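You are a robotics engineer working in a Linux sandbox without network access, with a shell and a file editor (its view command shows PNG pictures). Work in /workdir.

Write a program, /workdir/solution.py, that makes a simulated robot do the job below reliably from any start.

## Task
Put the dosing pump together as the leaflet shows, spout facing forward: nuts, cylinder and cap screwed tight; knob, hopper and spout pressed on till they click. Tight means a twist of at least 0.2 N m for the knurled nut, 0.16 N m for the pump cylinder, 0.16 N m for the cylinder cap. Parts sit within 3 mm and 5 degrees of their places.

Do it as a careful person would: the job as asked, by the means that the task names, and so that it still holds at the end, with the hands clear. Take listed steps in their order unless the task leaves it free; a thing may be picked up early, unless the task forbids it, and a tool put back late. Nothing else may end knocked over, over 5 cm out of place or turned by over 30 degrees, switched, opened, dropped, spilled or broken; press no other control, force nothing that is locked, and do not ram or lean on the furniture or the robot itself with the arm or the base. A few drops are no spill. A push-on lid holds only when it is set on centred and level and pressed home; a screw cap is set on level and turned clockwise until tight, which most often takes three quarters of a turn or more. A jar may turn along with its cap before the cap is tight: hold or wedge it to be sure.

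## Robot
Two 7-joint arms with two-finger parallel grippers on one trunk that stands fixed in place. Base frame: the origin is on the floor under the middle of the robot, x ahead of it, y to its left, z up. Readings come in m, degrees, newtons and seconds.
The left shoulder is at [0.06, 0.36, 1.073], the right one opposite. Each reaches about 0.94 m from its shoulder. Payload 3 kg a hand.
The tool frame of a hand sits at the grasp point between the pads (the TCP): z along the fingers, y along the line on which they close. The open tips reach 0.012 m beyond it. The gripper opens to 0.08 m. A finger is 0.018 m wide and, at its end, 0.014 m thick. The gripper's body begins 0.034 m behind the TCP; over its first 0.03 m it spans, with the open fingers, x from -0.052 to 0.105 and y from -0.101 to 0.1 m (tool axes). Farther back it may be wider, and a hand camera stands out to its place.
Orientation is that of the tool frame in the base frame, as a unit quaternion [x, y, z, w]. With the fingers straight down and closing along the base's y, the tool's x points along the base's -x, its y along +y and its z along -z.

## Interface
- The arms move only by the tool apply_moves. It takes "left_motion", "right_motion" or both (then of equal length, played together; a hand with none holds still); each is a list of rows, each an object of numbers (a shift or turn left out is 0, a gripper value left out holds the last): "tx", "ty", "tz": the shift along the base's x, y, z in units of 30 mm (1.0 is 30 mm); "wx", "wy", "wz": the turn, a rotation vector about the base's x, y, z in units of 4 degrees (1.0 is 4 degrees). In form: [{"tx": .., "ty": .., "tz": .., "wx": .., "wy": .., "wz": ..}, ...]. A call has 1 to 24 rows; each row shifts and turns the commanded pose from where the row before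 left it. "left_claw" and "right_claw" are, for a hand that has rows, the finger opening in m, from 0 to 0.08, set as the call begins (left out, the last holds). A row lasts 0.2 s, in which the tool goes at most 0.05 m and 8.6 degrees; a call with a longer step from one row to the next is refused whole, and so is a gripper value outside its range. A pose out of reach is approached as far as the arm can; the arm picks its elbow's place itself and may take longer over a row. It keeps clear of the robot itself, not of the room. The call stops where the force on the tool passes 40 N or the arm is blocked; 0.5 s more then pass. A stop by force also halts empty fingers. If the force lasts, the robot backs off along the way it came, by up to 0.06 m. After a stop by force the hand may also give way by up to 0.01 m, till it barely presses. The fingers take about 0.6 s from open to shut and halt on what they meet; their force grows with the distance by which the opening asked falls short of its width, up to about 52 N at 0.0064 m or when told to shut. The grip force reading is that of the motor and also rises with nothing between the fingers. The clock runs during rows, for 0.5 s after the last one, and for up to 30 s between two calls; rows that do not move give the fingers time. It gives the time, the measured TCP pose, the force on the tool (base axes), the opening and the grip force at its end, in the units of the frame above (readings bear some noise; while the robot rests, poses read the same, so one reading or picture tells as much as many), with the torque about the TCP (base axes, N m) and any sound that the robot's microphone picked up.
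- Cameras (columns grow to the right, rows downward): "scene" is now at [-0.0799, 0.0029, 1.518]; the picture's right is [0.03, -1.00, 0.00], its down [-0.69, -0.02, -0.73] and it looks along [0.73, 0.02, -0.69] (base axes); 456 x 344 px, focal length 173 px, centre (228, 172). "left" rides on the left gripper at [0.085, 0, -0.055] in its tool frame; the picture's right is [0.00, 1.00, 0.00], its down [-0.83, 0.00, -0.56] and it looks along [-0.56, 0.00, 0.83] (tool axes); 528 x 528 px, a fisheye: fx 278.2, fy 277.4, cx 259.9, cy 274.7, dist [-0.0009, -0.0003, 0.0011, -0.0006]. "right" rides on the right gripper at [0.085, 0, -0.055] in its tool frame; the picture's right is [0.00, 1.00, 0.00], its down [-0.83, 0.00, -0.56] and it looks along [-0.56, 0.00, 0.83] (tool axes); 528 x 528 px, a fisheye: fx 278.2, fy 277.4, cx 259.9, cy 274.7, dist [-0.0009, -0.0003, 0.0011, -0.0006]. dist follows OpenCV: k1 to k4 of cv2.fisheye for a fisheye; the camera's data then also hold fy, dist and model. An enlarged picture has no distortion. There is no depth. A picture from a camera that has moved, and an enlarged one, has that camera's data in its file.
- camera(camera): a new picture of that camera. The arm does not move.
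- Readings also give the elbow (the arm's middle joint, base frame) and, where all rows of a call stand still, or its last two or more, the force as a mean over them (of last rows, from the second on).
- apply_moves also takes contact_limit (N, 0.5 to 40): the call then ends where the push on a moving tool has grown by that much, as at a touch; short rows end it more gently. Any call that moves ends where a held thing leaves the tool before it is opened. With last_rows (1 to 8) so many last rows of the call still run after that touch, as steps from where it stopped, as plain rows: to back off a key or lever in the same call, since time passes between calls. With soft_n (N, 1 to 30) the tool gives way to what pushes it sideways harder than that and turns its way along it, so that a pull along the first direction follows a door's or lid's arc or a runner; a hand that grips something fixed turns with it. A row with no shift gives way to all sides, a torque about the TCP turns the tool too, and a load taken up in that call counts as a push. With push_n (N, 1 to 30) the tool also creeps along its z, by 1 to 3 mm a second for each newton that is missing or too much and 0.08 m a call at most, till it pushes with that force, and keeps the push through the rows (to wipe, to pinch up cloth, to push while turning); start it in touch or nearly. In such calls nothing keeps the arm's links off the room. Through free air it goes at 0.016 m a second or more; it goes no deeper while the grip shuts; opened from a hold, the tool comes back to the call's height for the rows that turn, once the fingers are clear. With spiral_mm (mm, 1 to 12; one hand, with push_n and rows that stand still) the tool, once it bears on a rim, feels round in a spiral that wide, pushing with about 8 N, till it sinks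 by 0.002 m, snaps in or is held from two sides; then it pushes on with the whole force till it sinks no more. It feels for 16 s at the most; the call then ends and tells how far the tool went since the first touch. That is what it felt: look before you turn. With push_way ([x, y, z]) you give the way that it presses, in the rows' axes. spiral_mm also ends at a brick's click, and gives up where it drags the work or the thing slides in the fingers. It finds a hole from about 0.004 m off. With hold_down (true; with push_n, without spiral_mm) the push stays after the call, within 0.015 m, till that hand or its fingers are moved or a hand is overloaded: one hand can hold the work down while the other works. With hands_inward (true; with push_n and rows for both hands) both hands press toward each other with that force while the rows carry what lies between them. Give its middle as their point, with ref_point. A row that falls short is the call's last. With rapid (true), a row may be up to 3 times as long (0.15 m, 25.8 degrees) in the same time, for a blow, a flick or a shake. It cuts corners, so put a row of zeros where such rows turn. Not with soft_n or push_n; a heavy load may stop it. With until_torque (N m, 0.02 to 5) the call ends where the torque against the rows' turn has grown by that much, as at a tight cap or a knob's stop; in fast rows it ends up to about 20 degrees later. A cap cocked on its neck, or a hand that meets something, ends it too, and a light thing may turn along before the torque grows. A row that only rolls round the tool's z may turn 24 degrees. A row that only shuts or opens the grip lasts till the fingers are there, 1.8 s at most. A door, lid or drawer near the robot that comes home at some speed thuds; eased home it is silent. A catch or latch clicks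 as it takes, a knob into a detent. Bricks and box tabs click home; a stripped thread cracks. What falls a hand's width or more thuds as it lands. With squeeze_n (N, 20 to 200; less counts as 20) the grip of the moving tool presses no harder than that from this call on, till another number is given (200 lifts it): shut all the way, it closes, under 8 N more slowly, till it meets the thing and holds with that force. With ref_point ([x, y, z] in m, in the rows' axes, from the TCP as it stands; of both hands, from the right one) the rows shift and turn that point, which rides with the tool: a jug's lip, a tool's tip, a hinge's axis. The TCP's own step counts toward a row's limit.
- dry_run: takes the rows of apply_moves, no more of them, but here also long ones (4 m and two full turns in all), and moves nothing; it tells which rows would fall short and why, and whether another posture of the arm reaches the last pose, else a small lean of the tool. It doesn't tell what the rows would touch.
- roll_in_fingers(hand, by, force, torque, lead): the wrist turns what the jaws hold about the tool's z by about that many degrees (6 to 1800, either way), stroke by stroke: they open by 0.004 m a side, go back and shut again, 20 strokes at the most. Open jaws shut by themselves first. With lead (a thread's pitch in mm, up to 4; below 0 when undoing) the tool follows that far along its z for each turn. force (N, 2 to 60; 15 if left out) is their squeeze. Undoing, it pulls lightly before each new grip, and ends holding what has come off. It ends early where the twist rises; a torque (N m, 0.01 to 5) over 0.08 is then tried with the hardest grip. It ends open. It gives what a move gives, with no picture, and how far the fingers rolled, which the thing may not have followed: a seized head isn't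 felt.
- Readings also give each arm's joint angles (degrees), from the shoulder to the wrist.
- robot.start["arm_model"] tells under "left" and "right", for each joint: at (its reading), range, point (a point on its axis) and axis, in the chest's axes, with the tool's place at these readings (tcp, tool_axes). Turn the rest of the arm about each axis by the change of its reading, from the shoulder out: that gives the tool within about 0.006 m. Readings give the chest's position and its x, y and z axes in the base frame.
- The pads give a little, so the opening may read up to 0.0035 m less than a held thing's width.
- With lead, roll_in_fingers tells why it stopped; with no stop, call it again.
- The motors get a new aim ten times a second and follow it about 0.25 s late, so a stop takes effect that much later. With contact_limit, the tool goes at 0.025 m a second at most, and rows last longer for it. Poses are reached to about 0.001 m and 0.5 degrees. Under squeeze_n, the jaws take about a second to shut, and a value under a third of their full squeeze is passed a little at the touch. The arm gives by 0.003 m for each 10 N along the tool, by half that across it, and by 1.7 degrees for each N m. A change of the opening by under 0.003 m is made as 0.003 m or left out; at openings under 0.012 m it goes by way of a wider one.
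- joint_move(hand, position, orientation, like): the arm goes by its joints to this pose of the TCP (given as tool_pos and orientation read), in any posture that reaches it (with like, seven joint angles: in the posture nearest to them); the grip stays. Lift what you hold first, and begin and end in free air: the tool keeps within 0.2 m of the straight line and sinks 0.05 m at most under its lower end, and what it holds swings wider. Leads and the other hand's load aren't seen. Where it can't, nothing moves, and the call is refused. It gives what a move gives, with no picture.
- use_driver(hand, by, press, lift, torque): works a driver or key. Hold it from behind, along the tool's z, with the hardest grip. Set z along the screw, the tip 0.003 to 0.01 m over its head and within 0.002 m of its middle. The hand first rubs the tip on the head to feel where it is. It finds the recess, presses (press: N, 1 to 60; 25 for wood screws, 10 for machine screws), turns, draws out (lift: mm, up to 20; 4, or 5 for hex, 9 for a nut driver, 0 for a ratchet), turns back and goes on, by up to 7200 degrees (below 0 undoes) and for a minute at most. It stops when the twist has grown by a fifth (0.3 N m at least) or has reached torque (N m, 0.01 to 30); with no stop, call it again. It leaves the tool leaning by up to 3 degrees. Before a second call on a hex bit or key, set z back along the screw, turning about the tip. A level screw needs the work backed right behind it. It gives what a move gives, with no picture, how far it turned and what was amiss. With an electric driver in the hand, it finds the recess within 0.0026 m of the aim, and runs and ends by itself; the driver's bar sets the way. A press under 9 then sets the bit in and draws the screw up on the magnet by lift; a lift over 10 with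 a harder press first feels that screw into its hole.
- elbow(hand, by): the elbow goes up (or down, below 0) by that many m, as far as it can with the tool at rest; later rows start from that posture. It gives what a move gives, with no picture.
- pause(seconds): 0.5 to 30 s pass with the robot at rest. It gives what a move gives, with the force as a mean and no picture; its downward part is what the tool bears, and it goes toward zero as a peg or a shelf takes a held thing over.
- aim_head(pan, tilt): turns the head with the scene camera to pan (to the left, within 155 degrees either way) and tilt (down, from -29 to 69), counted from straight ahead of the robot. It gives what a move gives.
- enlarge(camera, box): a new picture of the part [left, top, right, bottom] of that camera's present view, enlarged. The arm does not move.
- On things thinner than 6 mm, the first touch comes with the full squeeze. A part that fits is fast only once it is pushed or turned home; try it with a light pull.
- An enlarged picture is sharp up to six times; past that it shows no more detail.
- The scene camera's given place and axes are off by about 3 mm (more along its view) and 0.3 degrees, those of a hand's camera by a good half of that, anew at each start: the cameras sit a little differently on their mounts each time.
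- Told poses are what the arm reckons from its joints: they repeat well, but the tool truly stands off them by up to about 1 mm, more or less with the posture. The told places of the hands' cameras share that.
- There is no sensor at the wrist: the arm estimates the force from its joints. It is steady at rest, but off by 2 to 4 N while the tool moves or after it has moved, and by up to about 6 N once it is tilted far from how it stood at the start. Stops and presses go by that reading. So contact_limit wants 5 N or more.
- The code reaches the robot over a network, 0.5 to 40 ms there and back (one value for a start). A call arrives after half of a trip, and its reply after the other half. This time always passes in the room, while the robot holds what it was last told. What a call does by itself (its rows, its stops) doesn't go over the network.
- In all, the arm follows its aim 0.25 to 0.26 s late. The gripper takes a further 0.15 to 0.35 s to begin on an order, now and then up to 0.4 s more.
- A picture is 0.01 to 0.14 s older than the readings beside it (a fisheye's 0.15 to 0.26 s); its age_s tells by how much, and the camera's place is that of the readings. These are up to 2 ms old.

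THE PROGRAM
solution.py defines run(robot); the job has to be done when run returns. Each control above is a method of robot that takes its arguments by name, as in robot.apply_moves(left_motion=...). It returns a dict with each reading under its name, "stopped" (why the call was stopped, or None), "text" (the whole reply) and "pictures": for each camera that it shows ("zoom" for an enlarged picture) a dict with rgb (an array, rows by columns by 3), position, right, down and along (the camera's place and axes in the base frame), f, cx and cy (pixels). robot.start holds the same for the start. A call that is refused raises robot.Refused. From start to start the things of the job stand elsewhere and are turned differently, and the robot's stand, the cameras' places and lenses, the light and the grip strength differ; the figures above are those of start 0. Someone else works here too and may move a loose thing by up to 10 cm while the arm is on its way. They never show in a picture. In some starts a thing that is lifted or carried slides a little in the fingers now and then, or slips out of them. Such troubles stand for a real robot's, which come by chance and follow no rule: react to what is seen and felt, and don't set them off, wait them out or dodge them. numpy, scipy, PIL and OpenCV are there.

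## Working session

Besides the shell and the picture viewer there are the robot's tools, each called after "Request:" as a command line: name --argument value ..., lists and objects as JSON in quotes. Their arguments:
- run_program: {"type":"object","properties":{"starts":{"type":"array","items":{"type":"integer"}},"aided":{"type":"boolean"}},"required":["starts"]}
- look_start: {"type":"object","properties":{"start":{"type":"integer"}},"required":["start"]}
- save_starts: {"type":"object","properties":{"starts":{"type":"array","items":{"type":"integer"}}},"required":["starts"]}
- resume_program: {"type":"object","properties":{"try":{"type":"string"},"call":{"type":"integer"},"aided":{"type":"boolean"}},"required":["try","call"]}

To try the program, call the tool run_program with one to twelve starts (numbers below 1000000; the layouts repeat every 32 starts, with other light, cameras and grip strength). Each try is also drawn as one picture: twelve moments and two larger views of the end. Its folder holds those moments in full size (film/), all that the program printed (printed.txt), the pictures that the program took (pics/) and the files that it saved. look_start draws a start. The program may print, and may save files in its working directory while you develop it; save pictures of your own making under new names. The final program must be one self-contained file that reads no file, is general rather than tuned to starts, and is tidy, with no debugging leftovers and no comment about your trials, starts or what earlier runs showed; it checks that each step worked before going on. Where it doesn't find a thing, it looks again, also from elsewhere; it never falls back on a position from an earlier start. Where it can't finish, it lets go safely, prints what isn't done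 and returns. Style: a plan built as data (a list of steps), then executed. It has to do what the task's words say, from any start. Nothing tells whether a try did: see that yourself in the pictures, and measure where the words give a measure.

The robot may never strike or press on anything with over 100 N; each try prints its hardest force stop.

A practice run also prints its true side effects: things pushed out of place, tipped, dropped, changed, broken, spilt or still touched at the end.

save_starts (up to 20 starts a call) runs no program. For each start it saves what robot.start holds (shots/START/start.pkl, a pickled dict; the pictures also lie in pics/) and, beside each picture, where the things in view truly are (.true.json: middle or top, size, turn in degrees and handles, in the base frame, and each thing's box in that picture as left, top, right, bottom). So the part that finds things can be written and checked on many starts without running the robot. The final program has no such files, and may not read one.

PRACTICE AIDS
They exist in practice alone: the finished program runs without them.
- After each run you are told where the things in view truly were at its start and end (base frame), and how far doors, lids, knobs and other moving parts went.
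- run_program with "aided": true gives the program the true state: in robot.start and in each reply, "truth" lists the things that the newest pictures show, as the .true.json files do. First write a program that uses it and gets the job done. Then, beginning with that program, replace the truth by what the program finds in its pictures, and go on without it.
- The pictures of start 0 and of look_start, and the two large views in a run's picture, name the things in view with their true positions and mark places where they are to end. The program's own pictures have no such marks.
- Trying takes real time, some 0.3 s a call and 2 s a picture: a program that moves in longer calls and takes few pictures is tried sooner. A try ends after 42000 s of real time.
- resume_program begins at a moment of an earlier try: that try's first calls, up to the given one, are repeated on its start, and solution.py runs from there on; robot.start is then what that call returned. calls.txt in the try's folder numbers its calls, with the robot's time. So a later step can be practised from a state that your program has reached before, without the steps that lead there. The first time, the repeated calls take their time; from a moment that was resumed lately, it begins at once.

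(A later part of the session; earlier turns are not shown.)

```bash
cd /workdir && cat dev/p2_arm.py && cat dev/hook.py
```

```text
# ---------------------------------------------------------------- the arms

DOWN = np.diag([-1.0, 1.0, -1.0])
ROW_KEYS = ("tx", "ty", "tz", "wx", "wy", "wz")
HOPELESS = 20.0  # drawbacks from which on a pose is not used


class Setback(Exception):
    """Something went wrong that another attempt may mend."""


def pointing(yaw, lean=0.0):
    """The tool's rotation with the fingers down, leaning by lean toward the bearing yaw."""
    return turn("z", yaw) @ turn("y", -lean) @ DOWN


def heading(poses):
    return np.degrees(np.arctan2(-poses[..., 0, 1], poses[..., 1, 1]))


def lean_of(pose):
    forward, _, upward = turn("z", -heading(pose)) @ pose[:3, 2]
    return float(np.degrees(np.arctan2(forward, -upward)))


def raised(pose, height):
    return frame(UP * height) @ pose


def drawn_back(poses, distance):
    """Tool poses, each moved backward along its fingers."""
    result = np.array(poses)
    result[..., :3, 3] -= np.asarray(distance)[..., None] * poses[..., :3, 2]
    return result


def difference(start, end):
    """The shift (m) and the rotation vector (degrees), in base axes, from one pose to another."""
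    return end[:3, 3] - start[:3, 3], np.degrees(Rotation.from_matrix(end[:3, :3] @ start[:3, :3].T).as_rotvec())


def carried(poses, points):
    """The points as each of several poses carries them."""
    return np.einsum("nij,pj->npi", poses[:, :3, :3], points) + poses[:, None, :3, 3]


def lattice(xs, ys, zs):
    return np.stack(np.meshgrid(xs, ys, zs), -1).reshape(-1, 3) * MM


def finger_points(width):
    inner = width / 2 / MM
    return np.vstack([lattice((-9, 0, 9), np.outer((-1, 1), (inner, inner + 14 + 0.3 * (12 - z))), z)
                      for z in (12, -3, -18, -33)])


@dataclass
class Gripper:
    """The fingers and the palm, as a shape that hides things from the hand's camera."""
    width: float

    def contains(self, points):
        x, y, z = np.moveaxis(points, -1, 0)
        depth = np.abs(y) - self.width / 2
        fingers = (np.abs(x) < 0.011) & (z < 0.013) & (depth > -0.0005) & (depth < 0.016 + 0.3 * (0.012 - z))
        return fingers | ((np.abs(x) < 0.023) & (np.abs(y) < 0.103) & (z < -0.033))


BODY_POINTS = np.vstack([lattice((-21, -10, 0, 10, 21), np.linspace(-101, 101, 21), -34),
                         lattice((-21, 21), np.linspace(-101, 101, 21), (-50, -66, -82, -100)),
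                         lattice((-53, -40, -28), (-16, 0, 16), (-44, -80)),
                         lattice((35, 50, 68, 86, 105), (-15, 0, 15), (-40, -80)),
                         (circle(6)[:, None] * 48 - UP * np.array([[130], [190], [250]])).reshape(-1, 3) * MM])


def beside_and_above(points, posts):
    """How far points are from the sides, and over the tops, of upright posts (rows of x, y, radius, top)."""
    offsets = points[..., None, :] - posts[:, [0, 1, 3]]
    return np.hypot(offsets[..., 0], offsets[..., 1]) - posts[:, 2], offsets[..., 2]


def gaps(points, posts):
    """How far each set of points keeps from the posts."""
    beside, above = beside_and_above(points, posts)
    apart_both_ways = (beside > 0) & (above > 0)
    return np.where(apart_both_ways, np.hypot(beside, above), np.maximum(beside, above)).min((-1, -2), initial=1.0)


def lack(value, wanted, unit):
    """A cost that grows with how far a value falls short of what is wanted."""
    return (np.maximum(wanted - value, 0) / unit) ** 2


def crowding(gap, wanted):
    """The cost of a tight spot; it rises steeply where things would collide."""
    return 16 * lack(gap, wanted, wanted) + lack(gap, -MM, 0.6 * MM)


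def strain(roll):
    """The cost of a wrist that is turned this far from the middle of its range."""
    return lack(-np.abs(wrapped(roll)), -125, 6)


class Hand:
    """One arm with its gripper and camera; the bench tells what it has to keep clear of."""

    def __init__(self, robot, side, bench):
        self.robot, self.side, self.bench = robot, side, bench
        self.sign = 1 if side == "left" else -1
        self.shoulder = np.array([0.06, 0.36 * self.sign, 1.073])
        self.clicked = False
        self.read(robot.start)
        self.aim = self.pose.copy()
        self.lens = Picture(robot.start["pictures"][side])
        self.camera = inverse(self.pose) @ self.lens.pose
        self.white = np.ones(3)
        self.load = None

    def read(self, reply):
        rotation = Rotation.from_quat(reply[f"{self.side}_orientation"]).as_matrix()
        self.pose = frame(reply[f"{self.side}_tool_pos"], rotation)
        self.force = np.array(reply[f"{self.side}_force"])
        self.width = reply[f"{self.side}_width"]
        self.wrist = self.sign * (reply[f"{self.side}_joint angles"][6] + 45)
        self.clicked |= "snap" in str(reply.get("heard"))
        return reply

    # ---- what the arm can do

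    def easy_yaw(self, places):
        """The tool's yaw that leaves the wrist in the middle of its range."""
        offsets = places - self.shoulder
        return np.degrees(np.arctan2(offsets[..., 1], offsets[..., 0])) - 45 * self.sign

    def roll(self, poses):
        return wrapped(heading(poses) - self.easy_yaw(poses[..., :3, 3]))

    def reach_to_spare(self, poses):
        along = poses[..., :3, 2]
        flange = poses[..., :3, 3] - 0.207 * along - self.shoulder
        return 0.719 - np.hypot((flange * along).sum(-1), np.linalg.norm(np.cross(flange, along), axis=-1) - 0.088)

    def within_reach(self, pose):
        """The pose, drawn in toward the shoulder as far as need be."""
        inward = (self.shoulder - place_of(pose)) * (1, 1, 0)
        for _ in range(3):
            pose = frame(inward / np.linalg.norm(inward) * max(0, 4 * MM - self.reach_to_spare(pose))) @ pose
        return pose

    def drawbacks(self, poses, width, posts, watched=None):
        """For each tool pose a cost: for a stretched arm, a wrung wrist, a tight spot and a blocked view."""
        body, outward = carried(poses, BODY_POINTS), poses[:, :2, 3] - self.shoulder[:2]
        low, high = body.min((0, 1)), body.max((0, 1))
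        posts = posts[(np.abs(posts[:, :2] - (low + high)[:2] / 2) < (high - low)[:2] / 2 + 0.04).all(1)]
        pointing_out = (poses[:, :2, 2] * outward).sum(1) / np.linalg.norm(outward, axis=1)
        reach = np.minimum(self.reach_to_spare(poses), self.reach_to_spare(raised(poses, 0.18)) + 5 * MM)
        cost = (lack(reach, 16 * MM, 3.3 * MM) + strain(self.roll(poses)) + lack(-pointing_out, -0.65, 0.01)
                + 1.4 * crowding(gaps(body, posts), 10 * MM) + 3 * crowding(self.bench.headroom(body), 10 * MM)
                + 0.7 * crowding(gaps(carried(poses, finger_points(width)), posts), 5 * MM))
        if watched is not None:
            eyes = (poses @ self.camera)[:, None, :3, 3] + 25 * MM * UP
            cost += 4 * (gaps(eyes + (watched - eyes) * np.linspace(0, 0.7, 12)[:, None], posts) < 3 * MM)
        return cost

    # ---- moving

    def play(self, rows, claw=None, firmly=False, **options):
        """Plays rows and tells whether they were stopped; a stop that wasn't asked for is a setback."""
        may_stop = firmly or any(name in options for name in ("contact_limit", "until_torque", "push_n"))
        if claw is not None:
            options[f"{self.side}_claw"] = float(np.clip(claw, 0, 0.08))
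        for first in range(0, len(rows), 24):
            reply = self.read(self.robot.apply_moves(**{f"{self.side}_motion": rows[first:first + 24]}, **options))
            stop = reply["stopped"] or ("the arm fell short" if "out of reach" in reply["text"] else None)
            if stop:
                self.aim = self.pose.copy()
                if not may_stop or "left the tool" in stop:
                    raise Setback(stop)
                return True
        return False

    def move(self, *poses, stride=0.035, still=0, **options):
        """Goes through the poses on straight lines."""
        rows = []
        for pose in poses:
            shift, rotation = difference(self.aim, pose)
            count = max(1, int(np.ceil(max(np.linalg.norm(shift) / stride, np.linalg.norm(rotation) / 8.3))))
            marks = np.round(np.linspace(0 * shift, shift, count + 1), 4)  # the arm takes shifts to 0.1 mm
            rows += [dict(zip(ROW_KEYS, np.r_[step / 0.03, rotation / 4 / count].tolist()))
                     for step in np.diff(marks, axis=0)]
            self.aim = frame(place_of(self.aim) + marks[-1], pose[:3, :3])
        return self.play(rows + [{}] * still, **options)

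    def rise(self, height, **options):
        return self.move(raised(self.aim, height), **options)

    def wiggle(self, depth, radius, pivot=None, **options):
        """Goes down by depth on a star-shaped path, so that what bears on a rim slips off it.

        With a pivot, the tool mostly swings to and fro about that point."""
        start, count, corners = self.aim, 12, []
        for k in range(1, count):
            offset = turn("z", 154 * k) @ (radius, 0, 0)
            change = frame(offset)
            if pivot is not None:
                change = upright(pivot + 0.3 * offset, np.degrees(offset[0] / apart(pivot, start[:, 3]))) @ frame(-pivot)
            corners.append(raised(change @ start, -depth * k / count))
        return self.move(*corners, raised(start, -depth), stride=1.1 * radius, **options)

    def spin(self, degrees, **options):
        """Sets the fingers, then turns the upright tool clockwise about itself."""
        count = max(1, int(np.ceil(abs(degrees) / 24)))
        self.aim = frame(place_of(self.aim), turn("z", -degrees) @ self.aim[:3, :3])
        return self.play([{}] + [{"wz": float(-degrees / count / 4)}] * count, **options)

    def resume_aim(self):
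        """At rest in free air: takes the measured pose for the commanded one if the two have come apart."""
        shift, rotation = difference(self.aim, self.pose)
        if np.linalg.norm(shift) > 1.5 * MM or np.linalg.norm(rotation) > 0.9:
            self.aim = self.pose.copy()

    def route(self, goal, count):
        """Poses straight across from the present aim to the goal, at no height, that keep the wrist in range."""
        ends = [np.r_[pose[:2, 3], 0, self.roll(pose), lean_of(pose)] for pose in (self.aim, goal)]
        return np.array([frame(way[:3], pointing(self.easy_yaw(way[:3]) + way[3], way[4]))
                         for way in np.linspace(*ends, count)])

    def travel(self, goal, **options):
        """Goes up as far as need be, across and down to the goal, and comes to rest there."""
        points = [BODY_POINTS, finger_points(max(self.width, options.get("claw", 0)))]
        if self.load:
            points.append(moved(self.load.grip, self.load.part.hull()))
        points = carried(self.route(goal, 24), np.vstack(points))
        beside, above = beside_and_above(points, self.bench.posts())
        height = max(TABLE + 50 * MM - points[..., 2].min(), 15 * MM - above[beside < 15 * MM].min(initial=1.0))
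        heights = np.maximum(np.linspace(self.aim[2, 3], goal[2, 3], 4), height)
        stations = [self.within_reach(raised(pose, z)) for pose, z in zip(self.route(goal, 4), heights)]
        first = 0 if height > self.aim[2, 3] + 4 * MM else 1
        last = 4 if height > goal[2, 3] + 4 * MM else 3
        self.move(*stations[first:last], self.within_reach(goal), still=2, **options)
        self.resume_aim()

    def settle(self, goal):
        """Goes to a near pose as exactly as the arm can."""
        self.move(goal, stride=0.015, still=1)
        shift, rotation = difference(self.pose, goal)
        if np.linalg.norm(shift) > 1.0 * MM or np.linalg.norm(rotation) > 0.4:
            self.aim = frame(place_of(goal) - 0.7 * shift, Rotation.from_rotvec(-0.7 * rotation, True).as_matrix() @ goal[:3, :3])
            self.move(goal, still=1)

    def screw_home(self, torque, pitch):
        """Screws on what is between the fingers; tells whether the twist rose to the torque."""
        reply = self.read(self.robot.roll_in_fingers(hand=self.side, by=900, force=40, torque=torque, lead=pitch))
        self.aim = self.pose.copy()
        return "torque asked for" in (reply["stopped"] or "")

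    def close_on(self, width, squeeze):
        self.move(claw=0, still=2, squeeze_n=squeeze)
        if abs(self.width - width) > 2.5 * MM:
            raise Setback(f"the jaws shut to {self.width / MM:.0f} mm instead of {width / MM:.0f} mm")

    # ---- seeing

    def picture(self, data):
        return Picture(data, self.pose @ self.camera, self.white).behind([Placed(Gripper(self.width), self.pose)])

    def view(self):
        """The camera's whole view."""
        return self.picture(self.robot.camera(camera=self.side)["pictures"][self.side])

    def closeup(self, points):
        """An enlarged picture that takes in these points."""
        pixels = self.lens.project(points, self.pose @ self.camera)
        low, high = pixels.min(0), pixels.max(0)
        half = float(np.clip((high - low).max() / 2, 44, 190))
        middle = np.clip((low + high) / 2, half + 1, 527 - half)
        box = [int(round(v)) for v in (*(middle - half), *(middle + half))]
        return self.picture(self.robot.enlarge(camera=self.side, box=box)["pictures"]["zoom"])

    def calibrate(self):
        """Takes the white from the table top, and the camera's seat from where it shows the open fingertips."""
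        self.white = np.ones(3)
        view = self.view()
        plan, shown = view.plan(np.arange(0.58, 0.9, 4 * MM), view.eye[1] + np.arange(-0.3, 0.3, 4 * MM), TABLE)
        brightness = plan[shown].sum(1)
        self.white = np.median(plan[shown][brightness > np.median(brightness)], 0)
        picture = self.closeup(moved(self.pose, lattice(9, (-60, 60), (-10, 15)))).behind([])
        seen = best(fit([picture], fingertips(self.width), frame(depth * picture.pose[:3, 2]) @ self.pose,
                        [3 * MM] * 3 + [0.15] * 3, slide=7 * MM) for depth in np.arange(-10, 11, 2) * MM)
        if seen.score > 0.5:
            self.camera = inverse(seen.pose) @ picture.pose


# ================================================================ development hook (not part of the final program)
import os, pickle, time as _time
np.set_printoptions(precision=4, suppress=True, linewidth=200)
_LOG = open("log.txt", "w", buffering=1)
_G = dict(n=0, t=0.0, truth=None, pic=0, bench=None, fits=[], picture=None, depth=0)
print_ = print
def log(*a):
    _log_fits(); print_(f"[{_G['n']:4d} {_G['t']:6.1f}]", *a, file=_LOG)
def _mm(v, d=1): return np.round(np.asarray(v, float) / MM, d).tolist()

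class Spy:
    def __init__(self, robot): self._r = robot; self.start = robot.start; self.Refused = robot.Refused
    def __getattr__(self, name):
        f = getattr(self._r, name)
        def call(**kw):
            _G['n'] += 1
            try: reply = f(**kw)
            except self.Refused as e:
                log('REFUSED', name, e); raise
            if 'truth' in reply and name in ('camera', 'enlarge'): _G['truth'] = reply['truth']
            if name in ('camera', 'enlarge'):
                _G['data'] = reply['pictures']['zoom' if name == 'enlarge' else kw['camera']]
                return reply
            t0, _G['t'] = _G['t'], reply.get('t', _G['t'])
            side = kw.get('hand') or ('left' if 'left_motion' in kw else 'right')
            rows = kw.get(side + '_motion', [])
            opts = {k.replace(side + '_', ''): (round(v, 4) if isinstance(v, float) else v) for k, v in kw.items() if not k.endswith('_motion') and k != 'hand'}
            pose = frame(reply[side + '_tool_pos'], Rotation.from_quat(reply[side + '_orientation']).as_matrix())
            extra = [l[:260] for l in reply['text'].split('\n') if l.strip() and not l.startswith(('t:', 'left_', 'right_', 'left joints', 'right joints', 'chest', 'head'))]
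            log(f"  {side[0].upper()} {name[:5]} r{len(rows)} dt{_G['t'] - t0:.1f}", opts or '', _mm(pose[:3, 3]), f"y{heading(pose):.0f} l{lean_of(pose):.0f} q7 {reply[side + '_joint angles'][6]:.0f} ez{reply[side + '_elbow'][2]:.2f}",
                'F', reply[side + '_force'], f"T{reply[side + '_wrist_torque'][2]:.2f}", f"w{reply[side + '_width'] / MM:.1f}", *extra)
            return reply
        return call

def _state(b):
    P = lambda p: (p.kind, p.pose.copy(), p.fast, p.stray, p.snags)
    return dict(stand=b.stand, loose=[P(p) for p in b.loose], fitted=[P(p) for p in b.fitted], last_seen=dict(b.last_seen), trays=dict(b.trays), front=b.front, back=b.back, misses=[P(p) for p in b.misses], terraces=list(b.terraces), stand_moved=b.stand_moved,
                busy=b.busy and b.busy.side,
                hands=[dict({k: v for k, v in h.__dict__.items() if k not in ('robot', 'bench', 'lens', 'load')}, lens=dict(h.lens.__dict__, rgb=np.zeros((528, 528, 0))),
                            load=h.load and (P(h.load.part), h.load.grip, h.load.goal)) for h in b.hands])
def _restore(robot, s):
    b = Bench.__new__(Bench); hs = []
    for d in s['hands']:
        h = Hand.__new__(Hand); h.__dict__.update(d); h.robot, h.bench = robot, b
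        h.lens = Picture.__new__(Picture); h.lens.__dict__.update(d['lens'])
        h.load = d['load'] and Load(Part(*d['load'][0]), *d['load'][1:]); hs.append(h)
    b.hands = b.left, b.right = tuple(hs)
    b.busy = s['busy'] and getattr(b, s['busy'])
    b.stand, b.last_seen, b.trays, b.front = s['stand'], s['last_seen'], s['trays'], s['front']
    b.back = s.get('back', 0.95)
    b.misses, b.stand_moved, b.terraces = [Part(*p) for p in s.get('misses', []) if len(p) > 2], s.get('stand_moved', False), s.get('terraces', [])
    b.loose, b.fitted = [Part(*p) for p in s['loose']], [Part(*p) for p in s['fitted']]
    return b

def _flush():
    _log_fits()
    p = _G['picture']
    if p is None: return
    im = np.clip(p.rgb * 175, 0, 255).astype(np.uint8)[:, :, ::-1].copy()
    raw = im.copy()
    for model, seen, hidden, points in _G['fits']:
        for q in p.project(points): cv2.circle(im, tuple(np.round(q).astype(int).tolist()), 1, (255, 0, 255) if seen.support > .3 else (0, 200, 255), -1)
    cv2.imwrite(f"v/{_G['pic']:03d}.jpg", im, [1, 85])
    _G['picture'], _G['fits'] = None, []

def _watch(name):
    old = getattr(Hand, name)
    def new(self, *a):
        _flush()
        p = old(self, *a)
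        _G['pic'] += 1; _G['picture'] = p
        d = dict(_G['data']); d['rgb'] = cv2.imencode('.png', np.asarray(d['rgb']), [16, 1])[1]
        pickle.dump(dict(data=d, pose=p.pose, side=self.side, state=_state(_G['bench']), truth=_G['truth'], n=_G['n']), open(f"v/{_G['pic']:03d}.pkl", 'wb'))
        log(f"picture {_G['pic']} {self.side} {name} f{p.focal[0]:.0f}")
        return p
    setattr(Hand, name, new)
_watch('view'); _watch('closeup')

def _true(kind, near):
    ts = [t for t in _G['truth'] or [] if t['name'].split()[-1].rstrip('0123456789_') == kind or t['name'].split()[1:2] == [kind]]
    return min(ts, key=lambda t: apart(t['centre'], near)) if ts else None
def _against(kind, pose):
    t = _true(kind, place_of(pose))
    if t is None: return ''
    m = MODELS[kind]
    c = moved(pose, (0, -0.0205 if kind == 'spout' else 0, m.height / 2))
    return f"| err {_mm(c[:2] - t['centre'][:2])} z {_mm(pose[2, 3] - t['foot_top_z'][0])} yaw {wrapped(yaw_of(pose) - t['yaw'], m.period) if m.period else 0:.1f} tilt {t.get('tilt')}"

_fit = fit
_BEST = {}
def _log_fits():
    for kind, (score, text, drawn) in _BEST.items():
        print_(f"[{_G['n']:4d} {_G['t']:6.1f}]", text, file=_LOG)
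        if drawn[0] is _G['picture']:
            p, model, seen, hidden = drawn
            _G['fits'].append((model, seen, hidden, moved(seen.pose, outline(p, model, seen.pose, hidden)[0])))
    _BEST.clear()
def fit(picture, model, guess, spread=None, slide=3 * MM, hidden=None, axes=None):
    seen = _fit(picture, model, guess, spread, slide, hidden, axes)
    kind = next((k for k, m in MODELS.items() if m.shapes is model.shapes), None)
    if kind is None and model.shapes[0] is MODELS['stand']: kind = 'stand'
    score = seen.score if _G['depth'] else seen.support
    if (score > 0.2 or not _G['depth']) and score >= _BEST.get(kind, [0])[0]:
        _BEST[kind] = (score, f"    fit {kind} sup {seen.support:.2f} col {seen.colour:.2f} at {_mm(place_of(seen.pose))} yaw {yaw_of(seen.pose):.1f} tilt {tilt_of(seen.pose):.1f} shift {_mm(place_of(seen.pose) - place_of(guess))} "
                       + (_against(kind, seen.pose) if kind and kind != 'tray' else ''), (picture, model, seen, hidden))
    return seen
def _deep(f):
    def g(*a, **k):
        _G['depth'] += 1
        try: return f(*a, **k)
        finally: _G['depth'] -= 1
    return g
detect, detect_stray, fit_fallen = _deep(detect), _deep(detect_stray), _deep(fit_fallen)
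_best_move, _set_down, _choose = best_move, set_down, Mount.choose
def best_move(bench, part, posts):
    t = _time.process_time(); r = _best_move(bench, part, posts)
    log(f"plan move {part.kind} tilt {tilt_of(part.pose):.0f} at {_mm(middle_of(part.model, part.pose), 0)} cost {r[0]:.1f}",
        r[1] and f"{r[1].side} lean {lean_of(part.pose @ r[2]):.0f} heading {heading(part.pose @ r[2]):.0f} waist {r[2][2, 3] / MM:.0f}", f"cpu {_time.process_time() - t:.1f}")
    return r
def set_down(bench, hand):
    log('set down', hand.load.part.kind); _set_down(bench, hand); log('is down', _mm(place_of(bench.loose[0].pose), 0), f"tilt {tilt_of(bench.loose[0].pose):.0f}")
def _choose_logged(self, bench, part):
    r = _choose(self, bench, part); log(f"plan mount {part.kind} tilt {tilt_of(part.pose):.0f} cost {r[0]:.1f}"); return r
Mount.choose = _choose_logged

_print = print
def print(*a, **k):
    if not str(a[0]).startswith(('Done', 'Not done')) or 'spout' in str(a[0]): _print(*[str(x)[:130] for x in a], **k)
    if 'file' not in k: log('>>>', *a)

_carry_out = carry_out
def carry_out(step, bench, refused):
    _G['bench'] = bench
    index = next(i for i, s in enumerate(_FULL) if s is step)
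    pickle.dump(dict(_state(bench), step=index, n=_G['n']), open(f"s{index:02d}.pkl", 'wb'))
    log(f"=== step {index}: {step}   cpu {_time.process_time():.0f} wall {_time.time() - _G['t0']:.0f}")
    return _carry_out(step, bench, refused)

_FULL, _run, _Bench = list(PLAN), run, Bench
def run(robot):
    global Bench
    os.makedirs('v', exist_ok=True); _G['t0'] = _time.time()
    spy = Spy(robot)
    if RESUME:
        s = pickle.load(open(RESUME, 'rb')); _G['n'] = s['n']
        b = _restore(spy, s); Bench = lambda robot: b
        PLAN[:] = PLAN[s['step']:LAST]
    else:
        PLAN[:] = PLAN[:LAST]
    try: _run(spy)
    finally:
        _flush(); log(f"end cpu {_time.process_time():.0f} wall {_time.time() - _G['t0']:.0f}")
RESUME, LAST = None, None
```

```bash
cd /workdir && sed -n 370,502p dev/p1_vision.py
```

```text
        inside = np.zeros(points.shape[:-1], bool)
        near = (points[..., 2] > 0) & (points[..., 2] < self.height) & (np.abs(points[..., 1]) < self.breadth)
        near &= np.abs(points[..., 0]) < max(self.length / 2, self.breadth)
        if near.any():
            inside[near] = np.any([shape.contains(points[near]) for shape in self.shapes], 0)
        return inside


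STUD, PORT = 93, 55


def plate(height, rims, paint, period):
    holes = [Rim(diameter, (x, 0, height)) for x, diameter in rims + [(-STUD, 9.2), (STUD, 9.2)]]
    return Model([Slab((216, 48, height))] + holes, paint, height * MM, height * MM, 24 * MM, 216 * MM, period)


def turned(coat, profile, paint, face, *marks, nozzle=0):
    radius, height = np.max(profile, 0) * MM
    return Model([Lathe(profile), *marks], paint, face * MM, height, radius, 0.0, 360 if nozzle else 0, coat, nozzle * MM)


STUD_PROFILE = [(0, 0), (4, 0), (4, 66), (3, 67), (0, 67)]
POCKETS = [(-PORT, 24.6), (0, 11.6), (PORT, 24.6)]
MODELS = {
    "tray": Model([Slab((276, 236, 11))], [border("navy", 131, 113, 11), border("table", 148, 128, 11)],
                  11 * MM, 11 * MM, 118 * MM, 276 * MM, 180),
    "stand": Model([Slab((240, 120, 12))] + [Slab((42, 22, 0), (u, -43.7, 12)) for u in (-PORT, PORT)]
                   + [Lathe(STUD_PROFILE, (u, 0, 12)) for u in (-STUD, STUD)],
                   [stripes("teal", 220, (-29, 32, 50), 12), dots("green", 9, (-PORT, -44, 12)),
                    dots("orange", 9, (PORT, -44, 12))], 12 * MM, 79 * MM, 60 * MM, 240 * MM, 360),
    "block": plate(30, POCKETS, [stripes("white", 200, (-18, 18), 30)], 180),
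    "gasket": plate(3, POCKETS, [stripes("scarlet", 200, (-18, 18), 3)], 180),
    "cover": plate(20, [(-PORT, 36), (-PORT, 18.2), (-PORT, 16.4), (0, 24.4), (PORT, 32), (PORT, 14.2), (PORT, 12.4)],
                   [stripes("grey", 200, (-21, 21), 20), dots("green", 14, (-PORT, 0, 20)),
                    dots("orange", 12, (PORT, 0, 20))], 360),
    "ball": Model([Ball(8)], [dots("grey", 3, (0, 0, 16)), dots("navy or teal or table", 11.5, (0, 0, 6))],
                  11 * MM, 16 * MM, 8 * MM),
    "seat": turned("blue", [(0, 0), (10.5, 0), (11.9, 4), (11.8, 23.8), (9.7, 24), (8.5, 22.8), (8.5, 6), (0, 6)],
                   [dots("blue", 10.5, (0, 0, 24))], 24, Rim(24, (0, 0, 6.2))),
    "nut": turned("brass", [(0, 8), (4.3, 8), (4.3, 1.2), (5.5, 0), (8.9, 0), (9, 5), (12.3, 5), (13.7, 6.5), (13.7, 16.5),
                            (12.3, 18), (4.3, 18), (4.3, 9), (0, 9)], [dots("brass or white", 9, (0, 0, 18))], 18),
    "cylinder": turned("grey or slate", [(0, 0), (11.8, 0), (11.8, 10), (17, 10), (16.8, 75.8), (14.4, 76), (12.9, 74.5),
                                         (12.9, 14), (0, 14)],
                       [dots("black", 6, (0, 0, 76)), dots("grey", 15.5, (0, 0, 76))], 76,
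                       *[Rim(34.2, (0, 0, z)) for z in range(25, 60, 8)]),
    "piston": turned("grey or slate", [(0, 0), (11.5, 0), (12.5, 1), (12.5, 16), (5, 16), (4.8, 91.8), (3.5, 92), (3.5, 99),
                                       (2.5, 100), (0, 100)],
                     [dots("white", 9, (0, 0, 16))], 16, Rim(25.2, (0, 0, 7.2)), Rim(25.2, (0, 0, 8.9))),
    "cap": turned("black or slate", [(0, 13), (5.6, 13), (5.6, 11.3), (7.5, 9), (17.3, 9), (17.3, 1.8), (19, 0), (20.8, 0),
                                     (20.7, 15.9), (5.6, 16), (5.6, 13.5), (0, 13.5)],
                  [dots("black or slate", 13, (0, 0, 16)), dots("black", 2.5, (0, 0, 16))], 16,
                  Rim(41.8, (0, 0, 8.9)), Rim(34.4, (0, 0, 8.9))),
    "knob": turned("red", [(0, 9), (3.8, 9), (3.8, 1.1), (4.8, 0), (13, 0), (13, 18), (9, 22), (0, 22)],
                   [dots("red", 6, (0, 0, 22)), dots("red", 13.2, (0, 0, 13))], 20, Rim(26.2, (0, 0, 8.6))),
    "hopper": turned("green", [(0, 0), (8, 0), (8, 10), (11, 10), (11, 34), (28, 60), (28, 92), (26, 92), (26, 61), (0, 35)],
                     [dots("green", 18, (0, 0, 92))], 92),
    "spout": turned("orange", [(0, 0), (5, 0), (6, 1), (6, 10), (10, 10), (10, 42), (8, 44), (0, 44)],
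                    [dots("orange", 5, (0, 0, 44)), dots("orange", 1, (0, 0, 44))], 43,
                    Lathe([(3.2, 10), (3.2, 39)], (0, 0, 34.4), turn("x", 90)),
                    Lathe([(0, 17), (3.2, 17), (3.2, 26)], (0, -46, 0)), nozzle=50),
}
# The ends of the pins that a nut, the cap and the knob go over; their origin is the tip.
PINS = {
    "stud": Placed(Lathe([(0, 0), (4, 0), (4, 11), (3, 12), (0, 12)]), frame(-12 * MM * UP)),
    "rod": Placed(Lathe([(0, 0), (4.8, 0), (4.8, 19.8), (3.5, 20), (3.5, 27), (2.5, 28), (0, 28)]), frame(-28 * MM * UP)),
}


def fingertips(width):
    """The outlines of the two pads as the hand's camera sees them, in the tool's frame."""
    outline = [((8.95, -5.4), (8.95, 9.6)), ((1, 9.6), (8.95, 9.6)), ((1, -5.4), (8.95, -5.4))]
    marks = [[(9, side * (width / 2 / MM + y), z) for y, z in ends] for side in (-1, 1) for ends in outline]
    pads = [("black", np.array([(9, side * (width / 2 / MM + y), z) for y in (3, 7) for z in (-3, 2, 7)]) * MM)
            for side in (-1, 1)]
    return Model([Lines(marks)], pads, 0.0, 0.0, 0.0)


# ---------------------------------------------------------------- finding and measuring

SIGHT_STEPS = np.r_[1:12:1.0, 12:40:2.0, 40:150:4.0] * MM


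@dataclass
class Sighting:
    pose: np.ndarray
    support: float = 0.0   # the share of the model's edges that the pictures bear out
    colour: float = 0.0    # how well its colours agree
    evidence: float = 0.0  # the length (mm) of clear edges that it accounts for, beyond what chance would give

    @property
    def score(self):
        return self.support * min(1.0, self.colour / 0.75)

    @property
    def merit(self):
        return self.evidence * min(1.0, self.colour / 0.75)


def best(sightings, by="score"):
    return max(sightings, key=attrgetter(by), default=Sighting(np.eye(4)))


def in_sight(picture, model, pose, points):
    """Which of the model's points the picture shows, with neither the model nor anything else before them."""
    shown = picture.shows(picture.project(moved(pose, points)))
    sight = moved(inverse(pose), picture.eye) - points[shown]
    sight /= np.linalg.norm(sight, axis=1, keepdims=True)
    rays = points[shown, None] + sight[:, None] * SIGHT_STEPS[None, :, None]
    blocked = model.contains(rays)
    for screen in picture.screens:
        blocked |= screen.contains(moved(pose, rays))
    shown[shown] = ~blocked.any(1)
    return shown


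def outline(picture, model, pose):
    """The points of the model's edges that the picture shows, and the way each edge runs there."""
    points, ways = model.edges(moved(inverse(pose), picture.eye))
    shown = in_sight(picture, model, pose, points)
    return points[shown], ways[shown]


def edges_in(picture, pose, points, ways):
    """The pixels of edge points, the edges' normals there and the pixels per m."""
    pixels = picture.project(moved(pose, points))
    runs = picture.project(moved(pose, points + 0.1 * MM * ways)) - pixels
    normals = runs[:, ::-1] * [1, -1] / (np.linalg.norm(runs, axis=1, keepdims=True) + 1e-9)
    return pixels, normals, picture.focal[0] / np.linalg.norm(moved(pose, points) - picture.eye, axis=1)


def contrast_across(picture, pixels, normals, offsets):
    """How fast the colour changes across each edge point, at each offset (pixels) from it."""
    line = pixels[:, None] + normals[:, None] * offsets[None, :, None]
```

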